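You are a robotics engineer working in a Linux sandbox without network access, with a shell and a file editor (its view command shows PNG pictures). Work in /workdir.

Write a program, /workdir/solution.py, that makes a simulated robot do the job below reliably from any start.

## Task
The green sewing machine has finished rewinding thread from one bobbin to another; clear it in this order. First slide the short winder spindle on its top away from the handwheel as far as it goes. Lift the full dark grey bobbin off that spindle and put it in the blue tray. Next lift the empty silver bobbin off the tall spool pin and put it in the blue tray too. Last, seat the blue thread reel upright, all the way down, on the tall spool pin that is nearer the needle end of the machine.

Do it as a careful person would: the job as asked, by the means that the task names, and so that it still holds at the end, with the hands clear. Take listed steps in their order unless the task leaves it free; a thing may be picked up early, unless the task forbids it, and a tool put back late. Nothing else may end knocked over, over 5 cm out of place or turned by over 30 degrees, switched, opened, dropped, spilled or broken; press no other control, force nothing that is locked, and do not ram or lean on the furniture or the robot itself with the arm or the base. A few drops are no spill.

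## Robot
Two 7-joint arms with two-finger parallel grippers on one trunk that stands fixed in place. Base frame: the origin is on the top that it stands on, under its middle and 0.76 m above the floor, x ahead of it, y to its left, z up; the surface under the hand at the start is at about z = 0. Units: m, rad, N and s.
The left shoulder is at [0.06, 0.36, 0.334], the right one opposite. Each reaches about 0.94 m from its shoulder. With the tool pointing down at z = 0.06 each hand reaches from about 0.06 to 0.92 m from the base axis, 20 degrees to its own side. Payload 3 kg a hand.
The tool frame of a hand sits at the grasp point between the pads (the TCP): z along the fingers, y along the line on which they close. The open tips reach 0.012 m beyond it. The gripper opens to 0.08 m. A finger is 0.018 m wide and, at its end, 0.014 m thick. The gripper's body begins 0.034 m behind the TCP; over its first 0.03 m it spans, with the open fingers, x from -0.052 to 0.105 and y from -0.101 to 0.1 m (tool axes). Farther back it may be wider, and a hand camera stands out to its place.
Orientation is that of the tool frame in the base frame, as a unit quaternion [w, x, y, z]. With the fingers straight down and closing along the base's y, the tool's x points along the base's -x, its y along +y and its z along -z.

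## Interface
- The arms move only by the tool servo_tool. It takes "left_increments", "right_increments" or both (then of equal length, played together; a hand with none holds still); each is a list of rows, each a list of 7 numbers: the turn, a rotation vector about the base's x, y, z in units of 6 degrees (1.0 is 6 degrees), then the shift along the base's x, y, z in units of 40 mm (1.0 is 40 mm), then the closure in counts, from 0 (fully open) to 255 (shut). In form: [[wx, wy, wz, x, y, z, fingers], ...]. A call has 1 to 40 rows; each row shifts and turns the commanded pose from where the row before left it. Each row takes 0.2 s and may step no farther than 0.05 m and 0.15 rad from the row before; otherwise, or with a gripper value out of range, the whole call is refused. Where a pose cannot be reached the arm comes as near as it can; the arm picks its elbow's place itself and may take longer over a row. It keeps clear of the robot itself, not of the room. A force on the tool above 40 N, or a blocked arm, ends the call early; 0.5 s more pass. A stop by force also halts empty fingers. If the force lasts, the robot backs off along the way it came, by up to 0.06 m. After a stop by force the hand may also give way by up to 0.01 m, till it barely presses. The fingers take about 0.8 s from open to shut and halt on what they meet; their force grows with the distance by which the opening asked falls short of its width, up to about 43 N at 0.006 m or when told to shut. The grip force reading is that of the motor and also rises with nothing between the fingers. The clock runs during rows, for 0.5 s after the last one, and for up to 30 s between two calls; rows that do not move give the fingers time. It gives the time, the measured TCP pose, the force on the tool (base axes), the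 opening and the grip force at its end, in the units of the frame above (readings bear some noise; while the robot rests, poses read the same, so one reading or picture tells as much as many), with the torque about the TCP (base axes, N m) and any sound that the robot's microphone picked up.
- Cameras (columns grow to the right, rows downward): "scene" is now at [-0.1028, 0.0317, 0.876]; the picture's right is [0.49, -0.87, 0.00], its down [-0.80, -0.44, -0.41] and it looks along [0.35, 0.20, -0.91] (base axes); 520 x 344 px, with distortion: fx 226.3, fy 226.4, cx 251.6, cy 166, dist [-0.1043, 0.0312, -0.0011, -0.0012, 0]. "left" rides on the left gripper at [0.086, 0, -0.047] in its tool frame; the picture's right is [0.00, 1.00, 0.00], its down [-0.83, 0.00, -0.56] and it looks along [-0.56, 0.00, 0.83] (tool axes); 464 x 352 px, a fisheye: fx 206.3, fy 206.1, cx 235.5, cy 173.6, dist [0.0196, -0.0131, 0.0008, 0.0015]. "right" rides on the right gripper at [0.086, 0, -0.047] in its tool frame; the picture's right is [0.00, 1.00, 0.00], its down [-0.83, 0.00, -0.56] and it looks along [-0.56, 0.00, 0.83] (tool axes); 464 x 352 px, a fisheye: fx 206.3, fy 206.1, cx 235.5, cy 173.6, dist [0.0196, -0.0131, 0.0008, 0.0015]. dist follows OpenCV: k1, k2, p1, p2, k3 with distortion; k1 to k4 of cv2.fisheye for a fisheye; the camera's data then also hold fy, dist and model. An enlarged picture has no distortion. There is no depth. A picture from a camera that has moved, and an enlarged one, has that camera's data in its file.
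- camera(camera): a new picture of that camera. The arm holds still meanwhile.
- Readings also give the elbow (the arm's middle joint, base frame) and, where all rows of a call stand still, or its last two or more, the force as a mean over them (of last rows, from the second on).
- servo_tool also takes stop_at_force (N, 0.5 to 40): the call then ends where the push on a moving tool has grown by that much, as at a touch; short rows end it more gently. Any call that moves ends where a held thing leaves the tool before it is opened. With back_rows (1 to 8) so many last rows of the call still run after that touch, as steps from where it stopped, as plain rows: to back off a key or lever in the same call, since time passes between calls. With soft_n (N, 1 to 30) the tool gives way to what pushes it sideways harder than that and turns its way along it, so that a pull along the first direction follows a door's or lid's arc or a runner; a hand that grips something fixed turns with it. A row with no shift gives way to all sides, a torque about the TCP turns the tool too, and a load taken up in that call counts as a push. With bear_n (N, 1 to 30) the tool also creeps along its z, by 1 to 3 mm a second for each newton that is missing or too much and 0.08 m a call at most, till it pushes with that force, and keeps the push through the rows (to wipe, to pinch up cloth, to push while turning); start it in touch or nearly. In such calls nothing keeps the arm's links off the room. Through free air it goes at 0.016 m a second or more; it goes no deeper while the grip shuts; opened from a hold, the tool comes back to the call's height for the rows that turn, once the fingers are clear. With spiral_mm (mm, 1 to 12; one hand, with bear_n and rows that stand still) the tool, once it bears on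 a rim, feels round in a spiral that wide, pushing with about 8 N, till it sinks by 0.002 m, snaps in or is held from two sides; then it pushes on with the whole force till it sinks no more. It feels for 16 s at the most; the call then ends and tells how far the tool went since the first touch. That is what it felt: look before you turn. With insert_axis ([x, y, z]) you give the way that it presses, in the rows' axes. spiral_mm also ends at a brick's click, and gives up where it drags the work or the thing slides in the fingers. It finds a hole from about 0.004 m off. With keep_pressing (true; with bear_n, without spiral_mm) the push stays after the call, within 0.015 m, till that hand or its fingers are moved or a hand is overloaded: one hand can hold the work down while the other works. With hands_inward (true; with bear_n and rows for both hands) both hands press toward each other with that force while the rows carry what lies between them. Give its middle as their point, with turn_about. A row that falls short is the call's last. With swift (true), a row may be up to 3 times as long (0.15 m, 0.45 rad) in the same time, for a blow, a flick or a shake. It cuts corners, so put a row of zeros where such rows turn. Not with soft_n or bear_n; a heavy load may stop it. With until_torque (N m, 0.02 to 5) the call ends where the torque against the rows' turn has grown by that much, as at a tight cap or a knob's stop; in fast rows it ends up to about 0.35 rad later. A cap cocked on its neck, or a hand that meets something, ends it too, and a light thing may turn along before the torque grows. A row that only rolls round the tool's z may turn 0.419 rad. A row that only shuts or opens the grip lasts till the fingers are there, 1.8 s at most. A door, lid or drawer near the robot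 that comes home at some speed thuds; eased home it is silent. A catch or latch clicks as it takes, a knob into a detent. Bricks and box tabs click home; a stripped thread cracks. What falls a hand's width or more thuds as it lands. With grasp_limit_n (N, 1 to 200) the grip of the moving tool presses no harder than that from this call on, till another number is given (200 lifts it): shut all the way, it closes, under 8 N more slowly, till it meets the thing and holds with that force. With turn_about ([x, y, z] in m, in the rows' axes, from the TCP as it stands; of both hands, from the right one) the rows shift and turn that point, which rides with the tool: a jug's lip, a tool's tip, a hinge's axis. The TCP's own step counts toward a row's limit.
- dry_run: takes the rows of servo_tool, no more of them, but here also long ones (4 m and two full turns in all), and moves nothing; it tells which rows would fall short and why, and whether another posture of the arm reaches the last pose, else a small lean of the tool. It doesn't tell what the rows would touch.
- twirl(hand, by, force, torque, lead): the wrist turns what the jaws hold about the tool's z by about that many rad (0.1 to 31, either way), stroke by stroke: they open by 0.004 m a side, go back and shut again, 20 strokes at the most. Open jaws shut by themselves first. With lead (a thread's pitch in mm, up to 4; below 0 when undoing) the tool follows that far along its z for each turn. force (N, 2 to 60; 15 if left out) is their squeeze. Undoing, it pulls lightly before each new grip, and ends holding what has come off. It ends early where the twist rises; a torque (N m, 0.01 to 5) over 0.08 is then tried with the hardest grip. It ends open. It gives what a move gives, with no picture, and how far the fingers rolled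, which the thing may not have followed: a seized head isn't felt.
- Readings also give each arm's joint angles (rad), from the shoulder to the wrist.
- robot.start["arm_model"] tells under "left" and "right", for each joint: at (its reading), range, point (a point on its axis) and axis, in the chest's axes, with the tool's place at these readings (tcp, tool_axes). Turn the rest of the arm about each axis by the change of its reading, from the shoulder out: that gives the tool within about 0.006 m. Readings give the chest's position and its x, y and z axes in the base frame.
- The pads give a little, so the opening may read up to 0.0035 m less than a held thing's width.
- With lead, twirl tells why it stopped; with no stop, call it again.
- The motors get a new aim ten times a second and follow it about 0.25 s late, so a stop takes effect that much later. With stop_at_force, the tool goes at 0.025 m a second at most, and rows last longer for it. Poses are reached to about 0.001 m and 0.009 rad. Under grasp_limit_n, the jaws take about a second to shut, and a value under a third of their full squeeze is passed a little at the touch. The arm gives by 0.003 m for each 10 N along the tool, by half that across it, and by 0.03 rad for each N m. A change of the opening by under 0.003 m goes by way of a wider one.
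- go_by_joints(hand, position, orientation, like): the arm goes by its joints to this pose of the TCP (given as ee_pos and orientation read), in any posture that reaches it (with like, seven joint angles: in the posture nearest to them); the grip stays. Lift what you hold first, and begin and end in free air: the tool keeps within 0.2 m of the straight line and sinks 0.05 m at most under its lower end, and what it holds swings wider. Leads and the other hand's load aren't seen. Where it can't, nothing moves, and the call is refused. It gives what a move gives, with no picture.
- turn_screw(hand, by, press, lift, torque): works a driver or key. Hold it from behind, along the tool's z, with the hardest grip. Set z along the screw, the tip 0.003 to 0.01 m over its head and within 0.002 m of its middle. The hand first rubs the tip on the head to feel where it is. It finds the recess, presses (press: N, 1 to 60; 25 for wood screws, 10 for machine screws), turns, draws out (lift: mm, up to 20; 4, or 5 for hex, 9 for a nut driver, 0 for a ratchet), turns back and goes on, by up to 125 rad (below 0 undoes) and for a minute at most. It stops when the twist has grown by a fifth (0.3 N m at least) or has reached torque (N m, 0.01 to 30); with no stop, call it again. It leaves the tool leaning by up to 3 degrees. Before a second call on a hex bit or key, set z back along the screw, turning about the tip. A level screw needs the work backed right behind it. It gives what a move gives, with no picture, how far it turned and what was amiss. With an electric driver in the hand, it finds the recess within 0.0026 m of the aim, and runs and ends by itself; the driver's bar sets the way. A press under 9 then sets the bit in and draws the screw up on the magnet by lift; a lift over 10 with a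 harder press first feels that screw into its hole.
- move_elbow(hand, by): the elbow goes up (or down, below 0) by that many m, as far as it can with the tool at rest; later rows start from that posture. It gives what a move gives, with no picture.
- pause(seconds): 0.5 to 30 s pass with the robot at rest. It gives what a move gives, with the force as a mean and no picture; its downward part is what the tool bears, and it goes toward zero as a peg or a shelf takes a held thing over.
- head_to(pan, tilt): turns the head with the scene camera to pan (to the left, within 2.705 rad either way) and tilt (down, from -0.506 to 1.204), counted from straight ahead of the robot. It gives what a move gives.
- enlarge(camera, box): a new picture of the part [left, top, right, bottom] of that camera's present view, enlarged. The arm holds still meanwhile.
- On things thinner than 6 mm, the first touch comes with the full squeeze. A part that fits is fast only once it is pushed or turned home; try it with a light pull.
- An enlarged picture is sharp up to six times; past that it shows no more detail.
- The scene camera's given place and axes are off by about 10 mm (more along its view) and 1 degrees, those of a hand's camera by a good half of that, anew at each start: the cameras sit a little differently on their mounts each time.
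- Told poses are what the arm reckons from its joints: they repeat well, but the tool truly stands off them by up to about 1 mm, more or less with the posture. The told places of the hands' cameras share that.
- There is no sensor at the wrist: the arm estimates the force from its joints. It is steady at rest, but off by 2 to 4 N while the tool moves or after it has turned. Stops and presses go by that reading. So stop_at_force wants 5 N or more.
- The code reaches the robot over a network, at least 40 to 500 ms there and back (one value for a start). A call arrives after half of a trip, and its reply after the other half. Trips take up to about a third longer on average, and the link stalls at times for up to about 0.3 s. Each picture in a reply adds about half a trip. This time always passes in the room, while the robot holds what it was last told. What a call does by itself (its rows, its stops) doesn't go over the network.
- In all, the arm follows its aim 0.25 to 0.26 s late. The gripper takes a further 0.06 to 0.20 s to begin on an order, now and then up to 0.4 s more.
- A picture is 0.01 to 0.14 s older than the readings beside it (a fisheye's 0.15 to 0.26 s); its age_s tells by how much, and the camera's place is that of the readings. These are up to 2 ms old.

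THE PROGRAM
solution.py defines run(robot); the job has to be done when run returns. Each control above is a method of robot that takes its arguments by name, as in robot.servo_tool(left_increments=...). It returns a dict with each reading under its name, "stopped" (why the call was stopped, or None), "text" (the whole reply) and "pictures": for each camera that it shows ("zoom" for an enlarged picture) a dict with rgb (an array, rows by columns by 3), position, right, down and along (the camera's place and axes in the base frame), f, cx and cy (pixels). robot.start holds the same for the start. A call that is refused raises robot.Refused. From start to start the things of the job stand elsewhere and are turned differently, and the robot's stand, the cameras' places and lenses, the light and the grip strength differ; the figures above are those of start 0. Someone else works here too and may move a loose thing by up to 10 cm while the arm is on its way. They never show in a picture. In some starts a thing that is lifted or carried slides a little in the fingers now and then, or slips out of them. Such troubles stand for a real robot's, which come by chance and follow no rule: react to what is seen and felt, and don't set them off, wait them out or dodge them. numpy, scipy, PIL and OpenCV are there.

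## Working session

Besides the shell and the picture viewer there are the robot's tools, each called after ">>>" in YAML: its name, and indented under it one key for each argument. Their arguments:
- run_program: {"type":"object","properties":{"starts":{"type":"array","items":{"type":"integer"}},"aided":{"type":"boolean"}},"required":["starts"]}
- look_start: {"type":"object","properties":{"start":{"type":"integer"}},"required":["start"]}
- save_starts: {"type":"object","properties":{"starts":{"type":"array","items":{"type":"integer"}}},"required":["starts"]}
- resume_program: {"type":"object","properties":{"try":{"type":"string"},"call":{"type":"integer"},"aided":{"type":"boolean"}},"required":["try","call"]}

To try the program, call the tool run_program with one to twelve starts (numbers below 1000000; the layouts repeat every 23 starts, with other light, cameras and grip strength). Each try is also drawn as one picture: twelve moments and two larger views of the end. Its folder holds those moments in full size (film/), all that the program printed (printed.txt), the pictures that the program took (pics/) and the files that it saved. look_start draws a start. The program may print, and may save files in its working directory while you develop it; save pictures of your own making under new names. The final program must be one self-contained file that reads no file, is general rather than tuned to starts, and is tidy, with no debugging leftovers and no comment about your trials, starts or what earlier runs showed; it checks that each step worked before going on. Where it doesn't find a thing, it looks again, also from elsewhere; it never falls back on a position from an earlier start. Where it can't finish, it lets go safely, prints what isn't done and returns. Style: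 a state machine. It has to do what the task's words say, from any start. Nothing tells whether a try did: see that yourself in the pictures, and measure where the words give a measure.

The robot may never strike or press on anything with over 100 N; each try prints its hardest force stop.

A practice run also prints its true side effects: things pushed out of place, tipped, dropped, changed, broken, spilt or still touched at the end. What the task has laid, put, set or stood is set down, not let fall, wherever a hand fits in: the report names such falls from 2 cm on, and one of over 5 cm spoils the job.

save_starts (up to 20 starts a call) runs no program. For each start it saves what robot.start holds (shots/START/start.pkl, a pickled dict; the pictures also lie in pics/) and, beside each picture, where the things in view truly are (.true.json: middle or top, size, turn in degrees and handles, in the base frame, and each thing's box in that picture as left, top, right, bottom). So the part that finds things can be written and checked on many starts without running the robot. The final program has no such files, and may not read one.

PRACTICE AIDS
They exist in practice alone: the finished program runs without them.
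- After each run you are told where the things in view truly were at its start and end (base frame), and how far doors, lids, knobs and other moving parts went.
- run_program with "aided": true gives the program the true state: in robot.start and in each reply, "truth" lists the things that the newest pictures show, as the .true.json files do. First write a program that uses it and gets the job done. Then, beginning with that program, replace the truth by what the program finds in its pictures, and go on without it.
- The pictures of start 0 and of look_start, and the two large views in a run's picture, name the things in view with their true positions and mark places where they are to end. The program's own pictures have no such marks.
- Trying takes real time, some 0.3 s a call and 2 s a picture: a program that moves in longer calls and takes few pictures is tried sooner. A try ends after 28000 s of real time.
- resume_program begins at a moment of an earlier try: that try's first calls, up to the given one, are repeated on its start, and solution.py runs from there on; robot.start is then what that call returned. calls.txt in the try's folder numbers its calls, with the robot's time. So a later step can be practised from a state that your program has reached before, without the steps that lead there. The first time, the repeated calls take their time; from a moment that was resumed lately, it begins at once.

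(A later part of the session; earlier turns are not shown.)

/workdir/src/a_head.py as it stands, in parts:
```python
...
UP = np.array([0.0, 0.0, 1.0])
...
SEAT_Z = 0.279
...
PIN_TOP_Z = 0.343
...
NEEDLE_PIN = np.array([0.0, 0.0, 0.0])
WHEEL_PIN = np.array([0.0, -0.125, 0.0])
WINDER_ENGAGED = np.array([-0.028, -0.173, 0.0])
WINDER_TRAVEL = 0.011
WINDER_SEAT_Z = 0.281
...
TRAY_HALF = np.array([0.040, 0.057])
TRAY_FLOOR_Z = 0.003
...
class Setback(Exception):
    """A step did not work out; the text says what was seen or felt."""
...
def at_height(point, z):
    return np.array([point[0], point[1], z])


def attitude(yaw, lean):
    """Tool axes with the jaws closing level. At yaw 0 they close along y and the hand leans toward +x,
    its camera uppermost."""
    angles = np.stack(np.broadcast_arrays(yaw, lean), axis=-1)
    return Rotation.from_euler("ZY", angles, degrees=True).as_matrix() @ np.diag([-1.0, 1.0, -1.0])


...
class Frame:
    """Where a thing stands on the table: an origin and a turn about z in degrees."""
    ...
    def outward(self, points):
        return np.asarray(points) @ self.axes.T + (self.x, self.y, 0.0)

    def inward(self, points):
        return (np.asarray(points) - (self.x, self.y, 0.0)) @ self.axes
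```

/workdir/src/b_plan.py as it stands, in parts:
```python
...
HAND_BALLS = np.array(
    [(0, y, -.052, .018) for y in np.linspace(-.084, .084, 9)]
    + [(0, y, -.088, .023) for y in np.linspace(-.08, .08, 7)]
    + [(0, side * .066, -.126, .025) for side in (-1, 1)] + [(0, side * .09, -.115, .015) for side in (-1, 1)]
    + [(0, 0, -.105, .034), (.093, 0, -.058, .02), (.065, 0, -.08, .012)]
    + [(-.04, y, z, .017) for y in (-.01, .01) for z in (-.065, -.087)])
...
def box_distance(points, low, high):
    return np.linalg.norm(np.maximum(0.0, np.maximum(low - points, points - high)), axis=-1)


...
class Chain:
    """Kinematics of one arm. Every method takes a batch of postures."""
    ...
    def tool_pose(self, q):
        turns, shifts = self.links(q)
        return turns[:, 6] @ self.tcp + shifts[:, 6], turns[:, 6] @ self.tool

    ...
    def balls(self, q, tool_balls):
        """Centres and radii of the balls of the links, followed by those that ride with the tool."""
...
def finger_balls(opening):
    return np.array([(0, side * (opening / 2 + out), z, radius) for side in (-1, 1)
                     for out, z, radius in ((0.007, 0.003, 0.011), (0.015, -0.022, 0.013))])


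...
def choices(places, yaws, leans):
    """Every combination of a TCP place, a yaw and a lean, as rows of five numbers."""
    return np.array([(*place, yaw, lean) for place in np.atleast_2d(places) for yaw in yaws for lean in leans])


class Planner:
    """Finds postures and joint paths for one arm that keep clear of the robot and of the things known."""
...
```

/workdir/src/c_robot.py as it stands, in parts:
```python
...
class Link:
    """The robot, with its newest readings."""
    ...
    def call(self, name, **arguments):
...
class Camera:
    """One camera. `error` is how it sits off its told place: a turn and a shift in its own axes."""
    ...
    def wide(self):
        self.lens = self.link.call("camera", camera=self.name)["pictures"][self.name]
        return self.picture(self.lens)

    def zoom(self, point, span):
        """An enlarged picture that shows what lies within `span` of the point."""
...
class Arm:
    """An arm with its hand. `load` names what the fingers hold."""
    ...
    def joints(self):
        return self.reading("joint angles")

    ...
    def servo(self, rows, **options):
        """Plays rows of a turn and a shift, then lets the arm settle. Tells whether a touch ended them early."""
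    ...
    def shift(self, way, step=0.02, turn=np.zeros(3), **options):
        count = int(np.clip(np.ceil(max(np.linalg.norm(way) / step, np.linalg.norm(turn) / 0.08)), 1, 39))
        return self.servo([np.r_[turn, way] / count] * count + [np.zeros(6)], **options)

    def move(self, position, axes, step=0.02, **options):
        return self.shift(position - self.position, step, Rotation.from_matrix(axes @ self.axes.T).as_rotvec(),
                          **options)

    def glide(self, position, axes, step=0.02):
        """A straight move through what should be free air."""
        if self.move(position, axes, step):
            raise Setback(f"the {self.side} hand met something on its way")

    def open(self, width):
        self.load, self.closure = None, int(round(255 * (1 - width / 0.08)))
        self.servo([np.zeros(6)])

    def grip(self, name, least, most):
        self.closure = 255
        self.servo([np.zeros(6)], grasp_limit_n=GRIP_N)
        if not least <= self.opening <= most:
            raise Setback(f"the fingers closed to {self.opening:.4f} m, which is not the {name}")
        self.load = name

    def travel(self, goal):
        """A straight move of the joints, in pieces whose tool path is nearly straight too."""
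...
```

```bash
cd /workdir && cat > src/e_job.py <<'E'


# ---------------------------------------------------------------- the job

HOME = {"left": np.array([-0.5, -0.3, 0.0, 1.8, 0.0, 1.6, 0.0]),
        "right": np.array([0.0, -0.3, 0.0, 1.8, 0.0, 1.6, 0.0])}
ALL_YAWS = np.arange(-180, 180, 10)
OVERHEAD_LEAN = 34
BOBBIN_LEAN = 40
BOBBIN_GRIP_Z = 0.017
REEL_GRIP_Z = 0.044
SEATING_LEANS = (15, 25, 35)
FETCHING_LEANS = (-15, 0, 15, 30, 45, 60)
MOST_SETBACKS = 14


class Job:
    """The state machine. A state is a method that returns the next state, or raises Setback."""

    def __init__(self, robot):
        self.link = Link(robot)
        self.left, self.right = Arm(self.link, "left"), Arm(self.link, "right")
        self.scene = Camera(self.link, "scene")
        self.machine = self.tray = self.reel = None
        self.scene_offset = np.zeros(3)
        self.to_do = ["slide the winder spindle", "put the full bobbin in the tray",
                      "put the empty bobbin in the tray", "seat the thread reel"]
        self.setbacks = 0
        self.grip_lean = self.grip_height = self.load_balls = None

    def run(self):
        state = self.survey
        while state:
            note(state.__name__, self)
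            try:
                state = state()
            except Setback as setback:
                print(f"{state.__name__}: {setback}")
                self.setbacks += 1
                state = None

    # ------------------------------------------------------------ getting about

    def planner(self, arm, opening=None, mind_reel=True):
        """A planner for what is known now. Without an opening it leaves fingers and load out of account."""
        other = self.right if arm is self.left else self.left
        centres, radii = other.chain.balls(other.joints[None], np.vstack([HAND_BALLS, finger_balls(0.08)]))
        riding = np.empty((0, 4)) if opening is None else finger_balls(opening)
        if arm.load and opening is not None:
            riding = np.vstack([riding, self.load_balls])
        return Planner(arm.chain, riding, other.chain, (centres[0], radii), self.machine, self.tray,
                       self.reel if mind_reel else None)

    def go_to_posture(self, arm, goal):
        if np.abs(arm.joints - goal).max() < 0.03:
            return True
        path = self.planner(arm, arm.opening).path(arm.joints, goal)
        for posture in path or []:
            arm.travel(posture)
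        return bool(path)

    def go_home(self, arm):
        if not self.go_to_posture(arm, HOME[arm.side]):
            raise Setback(f"no clear way home for the {arm.side} arm")

    def approach(self, arm, reaches, least_room=0.004):
        """Brings the hand above the place of the first of the reaches to which a clear way is found."""
        tried = []
        for reach in reaches:
            if reach.room < least_room or any(np.abs(reach.entry - other).max() < 0.4 for other in tried):
                continue
            if self.go_to_posture(arm, reach.entry):
                arm.glide(reach.place + reach.rise * UP, reach.axes)
                note(f"reach {arm.side} yaw {reach.yaw} lean {reach.lean} room {reach.room:.3f} {np.round(reach.entry, 2)}", self)
                return reach
            tried.append(reach.entry)
            if len(tried) == 5:
                break
        raise Setback(f"no clear way to the place for the {arm.side} arm")

    def over_machine(self, place, yaw, lean, rise):
        """Brings the left hand `rise` above a place given in the machine's frame."""
        options = choices(self.machine.outward(place), [self.machine.yaw + yaw], [lean])
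        return self.approach(self.left, self.planner(self.left).reaches(self.left.joints, options, rise))

    # ------------------------------------------------------------ looking

    def calibrate(self, arm):
        """Finds how the hand's camera really sits, from a picture of the shut fingers."""
        if not arm.camera.calibrated:
            arm.open(0.0)
            arm.camera.error = np.zeros(6)
            arm.camera.error = mount_error(tag("fingers", arm.camera.zoom(arm.position, 0.024)), arm.position, arm.axes)
            arm.camera.calibrated = True

    def scan_table(self):
        """Finds the tray and the reel with the scene camera."""
        picture = tag("table", self.scene.zoom(np.array([0.17, 0.07, 0.0]), 0.32))
        self.tray = find_tray(picture, None)
        self.reel = find_reel(picture, None)

    def survey(self):
        self.link.call("head_to", pan=0.3, tilt=1.2)
        self.go_home(self.right)
        self.go_home(self.left)
        middle = machine_middle(tag("room", self.scene.wide()))
        self.scan_table()
        options = choices(at_height(middle, 0.46) + (0.045, 0.0, 0.0), [0], [OVERHEAD_LEAN])
        self.approach(self.left, self.planner(self.left, 0.08).reaches(self.left.joints, options, 0.0))
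        self.machine = find_deck(tag("deck", self.left.camera.wide()), middle)
        axes = attitude(self.machine.yaw, OVERHEAD_LEAN)
        self.left.glide(self.machine.outward((-0.06, -0.06, 0.385)), axes, 0.03)
        self.calibrate(self.left)
        self.left.open(0.08)
        self.left.glide(self.machine.outward((0.025, -0.085, 0.39)), axes, 0.03)
        tag("over", self.left.camera.wide())
        for pin in (NEEDLE_PIN, WHEEL_PIN, WINDER_ENGAGED):
            tag("mark", self.left.camera.zoom(self.machine.outward(pin + SEAT_Z * UP), 0.04))
        return self.slide_winder

    # ------------------------------------------------------------ the bobbins

    def grip_seated_bobbin(self, name, seat, yaw, rise):
        """Takes hold of the bobbin at `seat` (machine frame); gives where its foot was seen."""
        arm = self.left
        arm.open(0.04)
        reach = self.over_machine(seat + BOBBIN_GRIP_Z * UP, yaw, BOBBIN_LEAN, rise)
        foot = self.machine.outward(seat)
        for height in (rise, 0.02):
            arm.glide(foot + (BOBBIN_GRIP_Z + height) * UP, reach.axes)
            foot = find_seated_bobbin(tag(name, arm.camera.zoom(foot + 0.012 * UP, 0.032)), foot)
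        if arm.move(foot + BOBBIN_GRIP_Z * UP, reach.axes, 0.005, stop_at_force=10):
            raise Setback(f"the fingers met something above the {name}")
        arm.grip(name, 0.016, 0.023)
        self.grip_lean, self.grip_height = BOBBIN_LEAN, BOBBIN_GRIP_Z
        self.load_balls = np.array([(*(-0.011 * UP @ reach.axes), 0.013)])
        return foot

    def slide_winder(self):
        arm, away = self.left, self.machine.axes[:, 1]
        foot = self.grip_seated_bobbin("full bobbin", WINDER_ENGAGED + WINDER_SEAT_Z * UP, -90, 0.07)
        start = arm.position
        stopped = arm.shift((WINDER_TRAVEL + 0.003) * away, 0.0015, stop_at_force=7)
        note(f"slid {arm.position - start} stopped {stopped}", self)
        arm.shift((WINDER_TRAVEL + 0.0005 - (arm.position - start) @ away) * away)
        note(f"relaxed {arm.position - start}", self)
        tag("slid", arm.camera.zoom(arm.position, 0.032))
        return self.lift_full_bobbin

    def lift_full_bobbin(self):
        arm = self.left
        if arm.shift(0.025 * UP, 0.005, stop_at_force=15):
            raise Setback("the full bobbin is stuck")
        arm.shift(0.045 * UP)
        tag("lifted", arm.camera.zoom(arm.position - 0.03 * UP, 0.05))
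        return self.stow_bobbin

    def lift_empty_bobbin(self):
        arm = self.left
        self.grip_seated_bobbin("empty bobbin", NEEDLE_PIN + SEAT_Z * UP, 0, 0.08)
        if arm.shift(0.08 * UP, 0.005, stop_at_force=15):
            raise Setback("the empty bobbin is stuck")
        tag("lifted", arm.camera.zoom(arm.position - 0.03 * UP, 0.05))
        return self.stow_bobbin

    def stow_bobbin(self):
        arm, name = self.left, self.left.load
        self.scan_table()
        height = TRAY_FLOOR_Z + self.grip_height
        for rise in (0.11, 0.04, 0.04, 0.04):
            tray = self.tray
            spot = tray.outward((0.0, 0.004 if name == "full bobbin" else 0.033, height))
            yaws = tray.yaw + np.add.outer([-90, 90], [-20, -10, 0, 10, 20]).ravel()
            reaches = self.planner(arm).reaches(arm.joints, choices(spot, yaws, [self.grip_lean]), rise,
                                                -0.0003 * np.abs((yaws - tray.yaw) % 180 - 90))
            reach = self.approach(arm, reaches)
            self.tray = find_tray(tag("tray", arm.camera.wide()), tray)
            tag("trayzoom", arm.camera.zoom(tray.outward((0, 0, 0.01)), 0.08))
            if rise < 0.05 and np.hypot(tray.x - self.tray.x, tray.y - self.tray.y) < 0.003:
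                break
        arm.glide(spot + 0.015 * UP, reach.axes, 0.01)
        stopped = arm.shift(-0.021 * UP, 0.002, stop_at_force=6)
        note(f"set {stopped} {arm.position - spot}", self)
        arm.open(0.028)
        arm.shift(0.1 * UP)
        tag("stowed", arm.camera.zoom(tray.outward((0, 0, 0.01)), 0.08))
        return self.lift_empty_bobbin if name == "full bobbin" else self.take_reel

    # ------------------------------------------------------------ the reel

    def reel_reaches(self, arm, leans):
        options = choices(at_height(self.reel, REEL_GRIP_Z), ALL_YAWS, leans)
        return self.planner(arm, 0.05, mind_reel=False).reaches(arm.joints, options, 0.065)

    def take_reel(self):
        self.go_home(self.left)
        self.scan_table()
        plans = [(self.left, SEATING_LEANS, 0.012), (self.left, FETCHING_LEANS, 0.0), (self.right, FETCHING_LEANS, 0.0)]
        best = None
        for arm, leans, favour in plans:
            reaches = self.reel_reaches(arm, leans)
            merit = min(reaches[0].room, 0.025) + favour if reaches else -1
            if best is None or merit > best[0]:
                best = merit, arm, leans, reaches
            if merit > 0.025:
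                break
        _, arm, leans, reaches = best
        for _ in range(4):
            reach = self.approach(arm, reaches)
            self.calibrate(arm)
            arm.open(0.07)
            tag("reelwide", arm.camera.wide())
            self.reel = find_reel(tag("reel", arm.camera.zoom(at_height(self.reel, 0.04), 0.06)), self.reel)
            if np.linalg.norm((self.reel - reach.place)[:2]) < 0.008:
                break
            reaches = self.reel_reaches(arm, leans)
        arm.open(0.05)
        arm.glide(at_height(self.reel, REEL_GRIP_Z + 0.033), reach.axes)
        self.reel = find_reel(tag("reel", arm.camera.zoom(at_height(self.reel, 0.04), 0.045)), self.reel)
        arm.glide(at_height(self.reel, REEL_GRIP_Z + 0.033), reach.axes)
        if arm.move(at_height(self.reel, REEL_GRIP_Z), reach.axes, 0.005, stop_at_force=8):
            raise Setback("the fingers met something above the reel")
        arm.grip("reel", 0.024, 0.031)
        note("gripped", self)
        self.reel, self.grip_lean, self.grip_height = None, reach.lean, REEL_GRIP_Z
        self.load_balls = np.array([(*(-drop * UP @ reach.axes), 0.018) for drop in (0.0, 0.016, 0.032)])
        arm.shift(0.065 * UP, 0.01)
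        tag("heldreel", arm.camera.zoom(arm.position - 0.015 * UP, 0.04))
        self.carrier = arm
        return self.seat_reel if leans is SEATING_LEANS else self.move_reel

    def move_reel(self):
        arm = self.carrier
        spots = np.array([(x, y, REEL_GRIP_Z) for x in np.arange(0.14, 0.33, 0.02) for y in np.arange(0.0, 0.17, 0.02)])
        spots = spots[box_distance(self.tray.inward(spots)[:, :2], -TRAY_HALF, TRAY_HALF) > 0.04]
        left = Planner(self.left.chain, finger_balls(0.05), self.right.chain, (np.ones((1, 3)), np.zeros(1)),
                       self.machine, self.tray, None)
        good = left.reaches(HOME["left"], choices(spots, np.arange(-130, 1, 10), SEATING_LEANS), 0.065)
        spots = np.unique([reach.place for reach in good if reach.room > min(good[0].room, 0.025) - 0.003], axis=0)
        reaches = self.planner(arm, 0.05).reaches(arm.joints, choices(spots, ALL_YAWS, [self.grip_lean]), 0.05)
        reach = self.approach(arm, reaches, -0.02)
        tag("heldreel", arm.camera.zoom(arm.position - 0.015 * UP, 0.04))
        arm.glide(reach.place + 0.012 * UP, reach.axes, 0.01)
        stopped = arm.shift(-0.018 * UP, 0.002, stop_at_force=6)
        note(f"set {stopped} {arm.position - reach.place}", self)
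        arm.open(0.05)
        arm.shift(0.065 * UP, 0.01)
        self.reel = at_height(reach.place, 0.0)
        self.go_home(arm)
        return self.take_reel

    def seat_reel(self):
        arm = self.left
        seat = NEEDLE_PIN + (SEAT_Z + self.grip_height) * UP
        reach = self.over_machine(seat, 0, self.grip_lean, 0.085)
        top = self.machine.outward(NEEDLE_PIN + PIN_TOP_Z * UP)
        over = top + (self.grip_height + 0.008) * UP
        arm.glide(over + 0.03 * self.machine.axes[:, 0], reach.axes)
        tag("align", arm.camera.zoom(top + 0.02 * UP + 0.01 * self.machine.axes[:, 0], 0.05))
        tag("alignpin", arm.camera.zoom(top, 0.025))
        tag("heldreel", arm.camera.zoom(arm.position - 0.015 * UP, 0.04))
        foot = held_reel_foot(arm)
        for _ in range(2):
            arm.glide(top + 0.004 * UP - reach.axes @ foot, reach.axes)
        tag("above", arm.camera.zoom(arm.position - 0.03 * UP, 0.05))
        stopped = arm.shift(-0.014 * UP, 0.001, stop_at_force=6)
        note(f"entered {stopped} {arm.position + arm.axes @ foot - top}", self)
        if stopped:
            arm.servo([np.zeros(6)] * 3, bear_n=6, spiral_mm=4, insert_axis=[0, 0, -1])
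            note(f"spiral {arm.position + arm.axes @ foot - top} {self.link.readings['text']}", self)
        stopped = arm.shift((SEAT_Z - 0.004 - (arm.position + arm.axes @ foot)[2]) * UP, 0.003, stop_at_force=8)
        note(f"seated {stopped} {arm.position + arm.axes @ foot - top}", self)
        arm.open(0.05)
        arm.shift(0.07 * UP, 0.01)
        tag("seated", arm.camera.zoom(top - 0.03 * UP, 0.05))
        self.go_home(arm)
        return None


def run(robot):
    Job(robot).run()
E
cat > dev/aid.py <<'E'


# ---- development aids
import pickle
np.set_printoptions(precision=4, suppress=True, linewidth=170)
TRUTH = {}
LOG = []
JOB = [None]
_call = Link.call
def _learn(reply):
    t = reply.get("truth")
    if t:
        things = t if isinstance(t, list) else t.get("things", [])
        for th in things:
            TRUTH[th["name"]] = th
def _call2(self, name, **a):
    r = _call(self, name, **a)
    _learn(r)
    extra = {k: v for k, v in r.items() if k not in KNOWN}
    if r.get("stopped") or extra:
        print("   ", name, "t", r.get("t"), "stopped", r.get("stopped"), extra)
    return r
Link.call = _call2
KNOWN = set()
def note(text, job):
    JOB[0] = job
    if not KNOWN:
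        KNOWN.update(job.link.robot.start.keys()); KNOWN.update(["truth", "stopped", "text", "pictures"]); _learn(job.link.robot.start)
    r = job.link.readings
    print(f"[{r['t']}] {text} F{r['left_ft_force']} w{r['left_gripper_width']}/{r['right_gripper_width']}")
def tag(name, pic):
    r = JOB[0].link.readings
    d = dict(pic.data); d["rgb"] = cv2.imencode(".png", np.asarray(d["rgb"], np.uint8))[1]
    LOG.append(1)
    pickle.dump(dict(tag=name, data=d, readings={k: v for k, v in r.items() if k != "pictures"}, truth=dict(TRUTH),
                     errors={a.side: a.camera.error for a in (JOB[0].left, JOB[0].right)}), open(f"p{len(LOG):02d}_{name.replace(' ', '')}.pkl", "wb"))
    return pic
E
cat > dev/stub.py <<'E'
def mount_error(p, a, b): return np.zeros(6)
def machine_middle(p): return np.array(TRUTH["green sewing machine left spool pin"]["top"]) + (-0.023, -0.01, 0) + np.r_[np.random.normal(0, .015, 2), 0]
def find_deck(p, m): return Frame(*TRUTH["green sewing machine left spool pin"]["top"][:2], 0.0)
def find_tray(p, g):
    t = TRUTH["blue bobbin tray"]; return Frame(*t["top"][:2], t["yaw"] - 90)
def find_reel(p, g):
    t = TRUTH["thread reel"]; print("    reel", t); return at_height(t["centre"], 0)
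def find_seated_bobbin(p, foot): return foot
def held_reel_foot(arm):
    t = TRUTH["thread reel"]; print("    held", t, arm.position)
    return (np.array(t["centre"]) - 0.028 * UP - arm.position) @ arm.axes
E
cat src/a_head.py src/b_plan.py src/c_robot.py src/e_job.py dev/aid.py dev/stub.py > solution.py; python3 -m py_compile solution.py
```

```text
(no output)
```

>>> run_program:
  starts: [1]
  aided: true

```text
start 1: the program ran to its end; ended at 106 s after 79 calls; force stops 0; side effects: none; picture: runs/008_start1/film.png
truly, at the start (base frame, m): bobbin middle [0.362, 0.179, 0.287], turned 0.0 degrees; blue bobbin tray top [0.23, 0.02, 0.003], turned 85.0 degrees; empty bobbin middle [0.39, 0.352, 0.285], turned 0.0 degrees; thread reel middle [0.312, 0.087, 0.028], turned 102.0 degrees; green sewing machine left spool pin top [0.39, 0.352, 0.279], turned -90.0 degrees; green sewing machine carry grip middle [0.368, 0.288, 0.28], turned to -0.0 degrees (shut 0.0, open 90.0); green sewing machine tension dial middle [0.315, 0.383, 0.228], turned to 60.0 degrees (shut 0.0, open 180.0); green sewing machine stitch length slider middle [0.314, 0.229, 0.223], slid to 0.022 (shut 0.0, open 0.033); green sewing machine handwheel middle [0.37, 0.137, 0.218], turned to -0.0 degrees (shut 0.0, open 360.0); green sewing machine middle [0.367, 0.336, 0.172], turned -90.0 degrees
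truly, at the end (base frame, m): bobbin middle [0.23, 0.024, 0.01], turned -5.0 degrees; blue bobbin tray top [0.23, 0.02, 0.003], turned 85.0 degrees; empty bobbin middle [0.233, 0.053, 0.01], turned -94.0 degrees; thread reel middle [0.312, 0.087, 0.028], turned 102.0 degrees; green sewing machine left spool pin top [0.39, 0.352, 0.279], turned -90.0 degrees; green sewing machine winder shaft middle [0.362, 0.19, 0.283], turned to -6.6 degrees (shut 0.0, open 360.0); green sewing machine handwheel middle [0.37, 0.137, 0.218], turned to -0.0 degrees (shut 0.0, open 360.0); green sewing machine carry grip middle [0.368, 0.288, 0.28], turned to -0.0 degrees (shut 0.0, open 90.0); green sewing machine stitch dial middle [0.31, 0.224, 0.135], turned to 0.0 degrees (shut 0.0, open 250.0); green sewing machine reverse lever middle [0.309, 0.168, 0.102], slid to -0.0 (shut 0.0, open 0.012); green sewing machine middle [0.367, 0.336, 0.172], turned -90.0 degrees; green sewing machine plug middle [0.578, -0.03, 0.1], turned -90.0 degrees; green sewing machine power switch middle [0.337, 0.136, 0.032], slid to 0.0 (shut 0.0, open 0.008); green sewing machine tension dial middle [0.315, 0.383, 0.228], turned to 60.0 degrees (shut 0.0, open 180.0); green machine cord middle [0.467, 0.0, 0.015]; iron plug middle [0.578, -0.17, 0.1], turned -90.0 degrees
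truly, parts that move: green sewing machine carry grip turns from 0 (shut) to 90 (open) degrees: -0 at the start, -0 to -0 on the way, -0 at the end; green sewing machine tension dial turns from 0 (shut) to 180 (open) degrees: 60 at the start, 60 to 60 on the way, 60 at the end; green sewing machine stitch length slider slides from 0 (shut) to 33 (open) mm: 22 at the start, 22 to 22 on the way, 22 at the end; green sewing machine handwheel turns from 0 (shut) to 360 (open) degrees: -0 at the start, -0 to -0 on the way, -0 at the end; green sewing machine run button slides from 0 (shut) to 3 (open) mm: -0 at the start, -0 to -0 on the way, -0 at the end; green sewing machine stitch dial turns from 0 (shut) to 250 (open) degrees: 0 at the start, 0 to 0 on the way, 0 at the end; green sewing machine presser foot slides from 0 (shut) to 7 (open) mm: 7 at the start, 7 to 7 on the way, 7 at the end; green sewing machine bobbin cover slides from 0 (shut) to 27 (open) mm: 0 at the start, 0 to 0 on the way, 0 at the end
 tool's z of": [3.665, -2.094]}
    servo_tool t 79.5 stopped None {'left_mean force': [-0.02, -1.99, -0.94], 'right_mean force': [0.34, 1.48, 0.57], "left joints allow a turn about the tool's z of": [3.665, -2.094]}
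    servo_tool t 83.7 stopped None {"left joints allow a turn about the tool's z of": [3.665, -2.094]}
    enlarge t None stopped None {'2.12 times; it has an f, cx and cy of its own': ''}
[83.7] stow_bobbin F[1.0, -0.7, -1.4] w0.0192/0.08
    enlarge t None stopped None {'1.90 times; it has an f, cx and cy of its own': ''}
    reel {'name': 'thread reel', 'centre': [0.312, 0.087, 0.028], 'size': [0.029, 0.029, 0.056], 'yaw': 102.0, 'tilt': 0, 'foot_top_z': [0.0, 0.056]}
    servo_tool t 91.5 stopped None {"left joints allow a turn about the tool's z of": [4.014, -2.269]}
[91.5] reach left yaw -95.0 lean 40.0 room 0.015 [ 0.65  0.2   0.55  2.43 -0.4   1.23 -0.17] F[1.8, -1.0, -2.2] w0.0192/0.08
    camera t None stopped None {'taken': ''}
    enlarge t None stopped None {'2.32 times; it has an f, cx and cy of its own': ''}
    servo_tool t 95.2 stopped None {"left joints allow a turn about the tool's z of": [4.014, -2.269]}
[95.2] reach left yaw -95.0 lean 40.0 room 0.015 [ 0.7   0.4   0.46  2.41 -0.53  1.11 -0.05] F[2.1, -0.6, -1.6] w0.0192/0.08
    camera t None stopped None {'taken': ''}
    enlarge t None stopped None {'1.44 times; it has an f, cx and cy of its own': ''}
    servo_tool t 97.7 stopped None {"left joints allow a turn about the tool's z of": [4.014, -2.269]}
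    servo_tool t 100.3 stopped stopped in row 10 (left hand): the force on the tool changed by as much as was asked; the commanded pose now lies on the row's line, as far along as the tool got {"left joints allow a turn about the tool's z of": [4.014, -2.269], 'stopped in row 10 (left hand)': "the force on the tool changed by as much as was asked; the commanded pose now lies on the row's line, as far along as the tool got"}
[100.3] set True [0.0004 0.0005 0.0015] F[-0.7, 0.5, 1.7] w0.0192/0.08
    servo_tool t 101.5 stopped None {'left_mean force': [-0.61, 0.34, 0.25], 'right_mean force': [-1.11, 0.91, 1.19], "left joints allow a turn about the tool's z of": [4.014, -2.269]}
    servo_tool t 103.4 stopped None {"left joints allow a turn about the tool's z of": [4.014, -2.269]}
    enlarge t None stopped None {'2.17 times; it has an f, cx and cy of its own': ''}
[103.4] take_reel F[-0.7, 1.6, 0.4] w0.0282/0.08
take_reel: the left arm did not arrive: its posture is another
```

```bash
cd /workdir && grep -v "^    [a-z_]* t .*stopped None" runs/008_start1/printed.txt | cut -c1-260; tail -5 runs/008_start1/calls.txt | cut -c1-600; ls runs/008_start1; grep -c . runs/008_start1/calls.txt
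```

```text
[0.0] survey F[0.0, 0.0, 0.0] w0.08/0.08
    reel {'name': 'thread reel', 'centre': [0.312, 0.087, 0.028], 'size': [0.029, 0.029, 0.056], 'yaw': 102.0, 'tilt': 0, 'foot_top_z': [0.0, 0.056]}
[12.1] reach left yaw 0.0 lean 34.0 room 0.077 [-0.24 -0.26  0.25  1.98  0.06  2.01 -0.01] F[0.5, -0.7, -0.8] w0.08/0.08
[19.9] slide_winder F[-0.1, 1.5, -0.5] w0.08/0.08
[28.5] reach left yaw -90.0 lean 40.0 room 0.038 [ 0.21 -0.39  0.54  2.35 -0.33  1.59 -0.83] F[1.6, -1.1, -3.0] w0.04/0.08
    servo_tool t 38.5 stopped stopped in row 11 (left hand): the force on the tool changed by as much as was asked; the commanded pose now lies on the row's line, as far along as the tool got {"left joints allow a turn about the tool's z of": [2.967, -3.491], 
[38.5] slid [-0.0001  0.0111  0.0003] stopped True F[-0.5, -2.5, 1.3] w0.0194/0.08
[39.7] relaxed [-0.0002  0.0112  0.0002] F[-0.9, -2.1, 1.0] w0.0194/0.08
[39.7] lift_full_bobbin F[-0.9, -2.1, 1.0] w0.0194/0.08
[43.7] stow_bobbin F[2.2, 1.7, -1.7] w0.0194/0.08
    reel {'name': 'thread reel', 'centre': [0.312, 0.087, 0.028], 'size': [0.029, 0.029, 0.056], 'yaw': 102.0, 'tilt': 0, 'foot_top_z': [0.0, 0.056]}
[50.5] reach left yaw -95.0 lean 40.0 room 0.018 [ 0.61  0.28  0.62  2.34 -0.43  1.28 -0.12] F[1.7, 1.3, -0.5] w0.0194/0.08
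[54.3] reach left yaw -95.0 lean 40.0 room 0.018 [ 0.64  0.48  0.56  2.31 -0.56  1.18 -0.  ] F[-0.6, 2.1, -1.3] w0.0194/0.08
    servo_tool t 59.3 stopped stopped in row 9 (left hand): the force on the tool changed by as much as was asked; the commanded pose now lies on the row's line, as far along as the tool got {"left joints allow a turn about the tool's z of": [4.014, -2.269], '
[59.3] set True [-0.0004  0.0003  0.0012] F[-1.2, -2.3, 0.4] w0.0194/0.08
[62.6] lift_empty_bobbin F[-2.2, -1.2, -1.3] w0.0275/0.08
[72.2] reach left yaw 0.0 lean 40.0 room 0.015 [ 0.05 -0.23 -0.03  2.19  0.01  1.88  0.02] F[-3.6, -0.9, 0.8] w0.0395/0.08
[83.7] stow_bobbin F[1.0, -0.7, -1.4] w0.0192/0.08
    reel {'name': 'thread reel', 'centre': [0.312, 0.087, 0.028], 'size': [0.029, 0.029, 0.056], 'yaw': 102.0, 'tilt': 0, 'foot_top_z': [0.0, 0.056]}
[91.5] reach left yaw -95.0 lean 40.0 room 0.015 [ 0.65  0.2   0.55  2.43 -0.4   1.23 -0.17] F[1.8, -1.0, -2.2] w0.0192/0.08
[95.2] reach left yaw -95.0 lean 40.0 room 0.015 [ 0.7   0.4   0.46  2.41 -0.53  1.11 -0.05] F[2.1, -0.6, -1.6] w0.0192/0.08
    servo_tool t 100.3 stopped stopped in row 10 (left hand): the force on the tool changed by as much as was asked; the commanded pose now lies on the row's line, as far along as the tool got {"left joints allow a turn about the tool's z of": [4.014, -2.269],
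[100.3] set True [0.0004 0.0005 0.0015] F[-0.7, 0.5, 1.7] w0.0192/0.08
[103.4] take_reel F[-0.7, 1.6, 0.4] w0.0282/0.08
take_reel: the left arm did not arrive: its posture is another
75 100.3 s servo_tool
76 101.5 s servo_tool
77 103.4 s servo_tool
78 103.7 s enlarge
79 106.3 s go_by_joints
calls.txt
film
film.png
p01_room.pkl
p02_table.pkl
p03_deck.pkl
p04_fingers.pkl
p05_over.pkl
p06_mark.pkl
p07_mark.pkl
p08_mark.pkl
p09_fullbobbin.pkl
p10_fullbobbin.pkl
p11_slid.pkl
p12_lifted.pkl
p13_table.pkl
p14_tray.pkl
p15_trayzoom.pkl
p16_tray.pkl
p17_trayzoom.pkl
p18_stowed.pkl
p19_emptybobbin.pkl
p20_emptybobbin.pkl
p21_lifted.pkl
p22_table.pkl
p23_tray.pkl
p24_trayzoom.pkl
p25_tray.pkl
p26_trayzoom.pkl
p27_stowed.pkl
pics
printed.txt
solution.py
79
```

```bash
cd /workdir && python3 - <<'E'
s=open('dev/aid.py').read()
s=s.replace('''    extra = {k: v for k, v in r.items() if k not in KNOWN}
    if r.get("stopped") or extra:
        print("   ", name, "t", r.get("t"), "stopped", r.get("stopped"), extra)
''','''    extra = {k: v for k, v in r.items() if k not in KNOWN and not any(w in k for w in ("mean force", "joints allow", "times; it", "taken", "stopped in row"))}
    stop = r.get("stopped")
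    if (stop and "as much as was asked" not in stop) or extra:
        print("   ", name, "t", r.get("t"), "stopped", stop, extra)
    if name == "go_by_joints":
        d = np.array(r[a["hand"] + "_joint angles"]) - a["like"]
        if np.abs(d).max() > 0.08: print("    joints off", np.round(a["like"], 2), np.round(d, 2), np.round(a["position"], 3), r[a["hand"] + "_ee_pos"])
''')
open('dev/aid.py','w').write(s)
E
cat src/a_head.py src/b_plan.py src/c_robot.py src/e_job.py dev/aid.py dev/stub.py > solution.py; cat >> solution.py <<'E'
def run(robot):
    j=Job.__new__(Job); 
    l=Link(robot); note("x", type("J",(),{"link":l})); 
    for like in ([.3,0,.3,2.1,-.2,1.4,0],[-0.5, -0.3, 0.0, 1.8, 0.0, 1.6, 0.0],[0.3,-.3,-.8,1.8,-.2,1.6,0],[-0.9,-.3,.5,1.8,.2,1.6,0],[-0.5, -0.3, 0.0, 1.8, 0.0, 1.6, 0.0],[-0.3, -0.3, -0.2, 1.8, 0.0, 1.6, 0.0]):
        c=Chain(robot.start,'left'); like=np.array(like); p,a=c.tool_pose(like[None])
        r=l.call("go_by_joints", hand='left', position=p[0].tolist(), like=like.tolist(), orientation=np.roll(Rotation.from_matrix(a[0]).as_quat(), 1).tolist())
        print(like,r['left_joint angles'],r['t'],p[0],r['left_ee_pos'])
E
```

```text
(no output)
```

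>>> run_program:
  starts: [0]
  aided: true

```text
start 0: the program crashed; ended at 0 s after 1 calls; force stops 0; side effects: none; picture: runs/009_start0/film.png
truly, at the start (base frame, m): bobbin middle [0.362, 0.179, 0.287], turned 0.0 degrees; blue bobbin tray top [0.23, 0.02, 0.003], turned 85.0 degrees; empty bobbin middle [0.39, 0.352, 0.285], turned 0.0 degrees; thread reel middle [-0.037, 0.205, 0.028], turned 20.0 degrees; green sewing machine left spool pin top [0.39, 0.352, 0.279], turned -90.0 degrees; green sewing machine carry grip middle [0.368, 0.288, 0.28], turned to -0.0 degrees (shut 0.0, open 90.0); green sewing machine handwheel middle [0.37, 0.137, 0.218], turned to -0.0 degrees (shut 0.0, open 360.0); green sewing machine tension dial middle [0.315, 0.383, 0.228], turned to 60.0 degrees (shut 0.0, open 180.0); green sewing machine stitch length slider middle [0.314, 0.229, 0.223], slid to 0.022 (shut 0.0, open 0.033)
truly, at the end (base frame, m): bobbin middle [0.362, 0.179, 0.287], turned 0.0 degrees; blue bobbin tray top [0.23, 0.02, 0.003], turned 85.0 degrees; empty bobbin middle [0.39, 0.352, 0.285], turned 0.0 degrees; thread reel middle [-0.037, 0.205, 0.028], turned 20.0 degrees; green sewing machine left spool pin top [0.39, 0.352, 0.279], turned -90.0 degrees; green sewing machine carry grip middle [0.368, 0.288, 0.28], turned to -0.0 degrees (shut 0.0, open 90.0); green sewing machine handwheel middle [0.37, 0.137, 0.218], turned to -0.0 degrees (shut 0.0, open 360.0); green sewing machine tension dial middle [0.315, 0.383, 0.228], turned to 60.0 degrees (shut 0.0, open 180.0); green sewing machine stitch length slider middle [0.314, 0.229, 0.223], slid to 0.022 (shut 0.0, open 0.033)
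truly, parts that move: green sewing machine carry grip turns from 0 (shut) to 90 (open) degrees: -0 at the start, -0 to -0 on the way, -0 at the end; green sewing machine handwheel turns from 0 (shut) to 360 (open) degrees: -0 at the start, -0 to -0 on the way, -0 at the end; green sewing machine tension dial turns from 0 (shut) to 180 (open) degrees: 60 at the start, 60 to 60 on the way, 60 at the end; green sewing machine stitch length slider slides from 0 (shut) to 33 (open) mm: 22 at the start, 22 to 22 on the way, 22 at the end
[0.0] x F[0.0, 0.0, 0.0] w0.08/0.08
Traceback (most recent call last):
  File "solution.py", line 856, in run
    r=l.call("go_by_joints", hand='left', position=p[0].tolist(), like=like.tolist(), orientation=np.roll(Rotation.from_matrix(a[0]).as_quat(), 1).tolist())
  File "solution.py", line 815, in _call2
    r = _call(self, name, **a)
  File "solution.py", line 391, in call
    raise Setback(f"{name} was refused: {refusal}") from None
<run_path>.Setback: go_by_joints was refused: it found no way there; nothing moved
```

View /workdir/runs/008_start1/film.png

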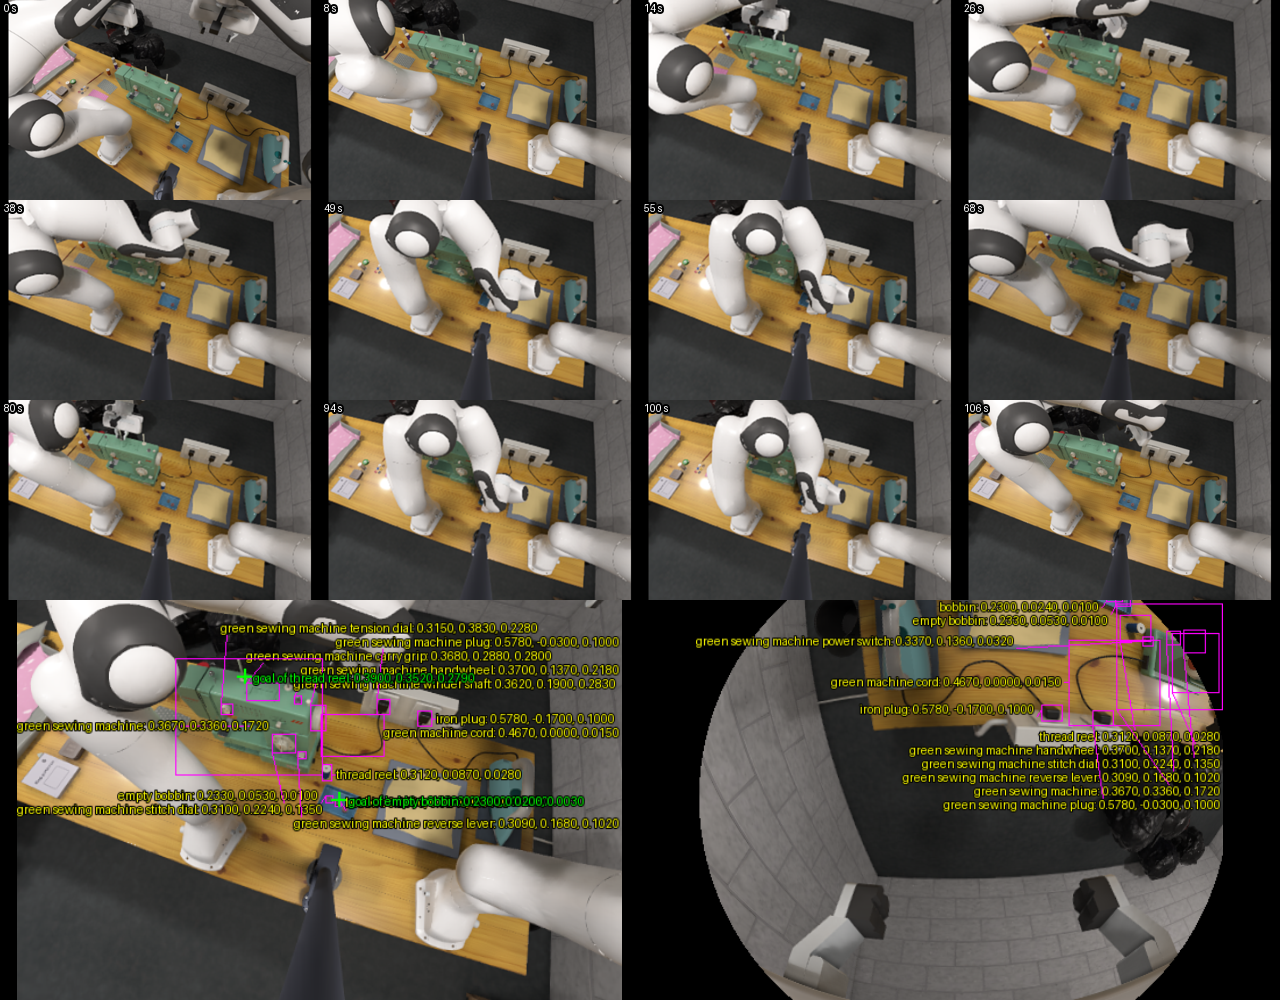

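```bash
cd /workdir && cat src/a_head.py src/b_plan.py src/c_robot.py src/e_job.py dev/aid.py dev/stub.py > solution.py; cat >> solution.py <<'E'
def run(robot):
    j=Job(robot); l=j.link; note("x", j); j.go_home(j.right)
    for like in ([.3,0,.3,2.1,-.2,1.4,0],[-0.5, -0.3, 0.0, 1.8, 0.0, 1.6, 0.0],[0.6,-.3,-.8,1.8,-.2,1.6,0],[-0.9,-.3,.5,1.8,.2,1.6,0],[-0.5, -0.3, 0.0, 1.8, 0.0, 1.6, 0.0],[-0.3, -0.3, -0.2, 1.8, 0.0, 1.6, 0.0],[0.3, -0.7, 0.5, 2.2, 0.0, 1.6, 0.0],[0.7, -0.7, -0.2, 2.2, 0.0, 1.6, 0.0],[0.1,0.03,0.3,2.1,-.25,1.4,0]):
        c=Chain(robot.start,'left'); like=np.array(like); p,a=c.tool_pose(like[None])
        try:
            r=l.call("go_by_joints", hand='left', position=p[0].tolist(), like=like.tolist(), orientation=np.roll(Rotation.from_matrix(a[0]).as_quat(), 1).tolist())
            print(like,r['left_joint angles'],r['t'],p[0],r['left_ee_pos'], c.tool_pose(np.array([r['left_joint angles']]))[0])
        except Setback as e: print(like, e)
E
```

```text
(no output)
```

>>> run_program:
  starts: [0]
  aided: true

```text
start 0: the program ran to its end; ended at 23 s after 11 calls; force stops 0; side effects: none; picture: runs/010_start0/film.png
truly, at the start (base frame, m): bobbin middle [0.362, 0.179, 0.287], turned 0.0 degrees; blue bobbin tray top [0.23, 0.02, 0.003], turned 85.0 degrees; empty bobbin middle [0.39, 0.352, 0.285], turned 0.0 degrees; thread reel middle [-0.037, 0.205, 0.028], turned 20.0 degrees; green sewing machine left spool pin top [0.39, 0.352, 0.279], turned -90.0 degrees; green sewing machine carry grip middle [0.368, 0.288, 0.28], turned to -0.0 degrees (shut 0.0, open 90.0); green sewing machine handwheel middle [0.37, 0.137, 0.218], turned to -0.0 degrees (shut 0.0, open 360.0); green sewing machine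 tension dial middle [0.315, 0.383, 0.228], turned to 60.0 degrees (shut 0.0, open 180.0); green sewing machine stitch length slider middle [0.314, 0.229, 0.223], slid to 0.022 (shut 0.0, open 0.033)
truly, at the end (base frame, m): bobbin middle [0.362, 0.179, 0.287], turned 0.0 degrees; blue bobbin tray top [0.23, 0.02, 0.003], turned 85.0 degrees; empty bobbin middle [0.39, 0.352, 0.285], turned 0.0 degrees; thread reel middle [-0.037, 0.205, 0.028], turned 20.0 degrees; green sewing machine left spool pin top [0.39, 0.352, 0.279], turned -90.0 degrees; green sewing machine carry grip middle [0.368, 0.288, 0.28], turned to -0.0 degrees (shut 0.0, open 90.0); green sewing machine handwheel middle [0.37, 0.137, 0.218], turned to -0.0 degrees (shut 0.0, open 360.0); green sewing machine stitch length slider middle [0.314, 0.229, 0.223], slid to 0.022 (shut 0.0, open 0.033); green sewing machine middle [0.367, 0.336, 0.172], turned -90.0 degrees; green sewing machine stitch dial middle [0.31, 0.224, 0.135], turned to 0.0 degrees (shut 0.0, open 250.0); green sewing machine tension dial middle [0.315, 0.383, 0.228], turned to 60.0 degrees (shut 0.0, open 180.0); green sewing machine presser foot lever middle [0.433, 0.442, 0.151], turned to 70.0 degrees (shut 0.0, open 70.0); green sewing machine reverse lever middle [0.309, 0.168, 0.102], slid to -0.0 (shut 0.0, open 0.012); ruler middle [0.54, 0.35, 0.002], turned 91.0 degrees; green sewing machine plug middle [0.578, -0.03, 0.1], turned -90.0 degrees; green sewing machine power switch middle [0.337, 0.136, 0.032], slid to 0.0 (shut 0.0, open 0.008)
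truly, parts that move: green sewing machine carry grip turns from 0 (shut) to 90 (open) degrees: -0 at the start, -0 to -0 on the way, -0 at the end; green sewing machine handwheel turns from 0 (shut) to 360 (open) degrees: -0 at the start, -0 to -0 on the way, -0 at the end; green sewing machine tension dial turns from 0 (shut) to 180 (open) degrees: 60 at the start, 60 to 60 on the way, 60 at the end; green sewing machine stitch length slider slides from 0 (shut) to 33 (open) mm: 22 at the start, 22 to 22 on the way, 22 at the end; green sewing machine stitch dial turns from 0 (shut) to 250 (open) degrees: 0 at the start, 0 to 0 on the way, 0 at the end; green sewing machine reverse lever slides from 0 (shut) to 12 (open) mm: -0 at the start, -0 to -0 on the way, -0 at the end; green sewing machine presser foot lever turns from 0 (shut) to 70 (open) degrees: 70 at the start, 70 to 70 on the way, 70 at the end; green sewing machine power switch slides from 0 (shut) to 8 (open) mm: 0 at the start, 0 to 0 on the way, 0 at the end
[0.0] x F[0.0, 0.0, 0.0] w0.08/0.08
[ 0.3  0.   0.3  2.1 -0.2  1.4  0. ] [0.298, 0.0, 0.302, 2.1, -0.202, 1.4, -0.002] 6.0 [0.4668 0.1272 0.3059] [0.4673, 0.1273, 0.3056] [[0.467  0.1275 0.306 ]]
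[-0.5 -0.3  0.   1.8  0.   1.6  0. ] [-0.476, -0.3, -0.023, 1.798, -0.003, 1.6, 0.003] 8.0 [0.4628 0.5802 0.5666] [0.4622, 0.5816, 0.5671] [[0.4624 0.5815 0.5675]]
[ 0.6 -0.3 -0.8  1.8 -0.2  1.6  0. ] [0.604, -0.304, -0.805, 1.801, -0.199, 1.599, 0.005] 10.6 [0.5158 0.5251 0.5163] [0.5157, 0.5253, 0.5161] [[0.5153 0.5258 0.5165]]
[-0.9 -0.3  0.5  1.8  0.2  1.6  0. ] [-0.932, -0.305, 0.525, 1.799, 0.206, 1.602, -0.007] 13.9 [0.5158 0.4839 0.5465] [0.5157, 0.4837, 0.5465] [[0.5157 0.4844 0.5466]]
[-0.5 -0.3  0.   1.8  0.   1.6  0. ] [-0.483, -0.3, -0.012, 1.801, -0.003, 1.6, 0.003] 15.6 [0.4628 0.5802 0.5666] [0.4624, 0.5801, 0.5664] [[0.4633 0.5792 0.5661]]
[-0.3 -0.3 -0.2  1.8  0.   1.6  0. ] [-0.305, -0.298, -0.195, 1.798, 0.0, 1.604, 0.002] 16.7 [0.4595 0.5892 0.5636] [0.4596, 0.5889, 0.5639] [[0.4594 0.5889 0.5634]]
[ 0.3 -0.7  0.5  2.2  0.   1.6  0. ] [0.307, -0.702, 0.496, 2.203, -0.002, 1.6, 0.003] 18.7 [0.2894 0.0962 0.5049] [0.2884, 0.0962, 0.5048] [[0.2884 0.0967 0.5047]]
[ 0.7 -0.7 -0.2  2.2  0.   1.6  0. ] [0.67, -0.698, -0.182, 2.203, 0.012, 1.599, -0.012] 20.6 [0.3595 0.2076 0.5302] [0.3592, 0.2078, 0.5299] [[0.3594 0.2083 0.5294]]
    joints off [ 0.1   0.03  0.3   2.1  -0.25  1.4   0.  ] [ 0.1  0.  -0.1 -0.   0.   0.   0. ] [0.509 0.221 0.294] [0.5088, 0.2205, 0.2939]
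[ 0.1   0.03  0.3   2.1  -0.25  1.4   0.  ] [0.199, 0.031, 0.201, 2.096, -0.248, 1.403, 0.0] 22.6 [0.5085 0.2209 0.2939] [0.5088, 0.2205, 0.2939] [[0.509  0.2205 0.2947]]
```

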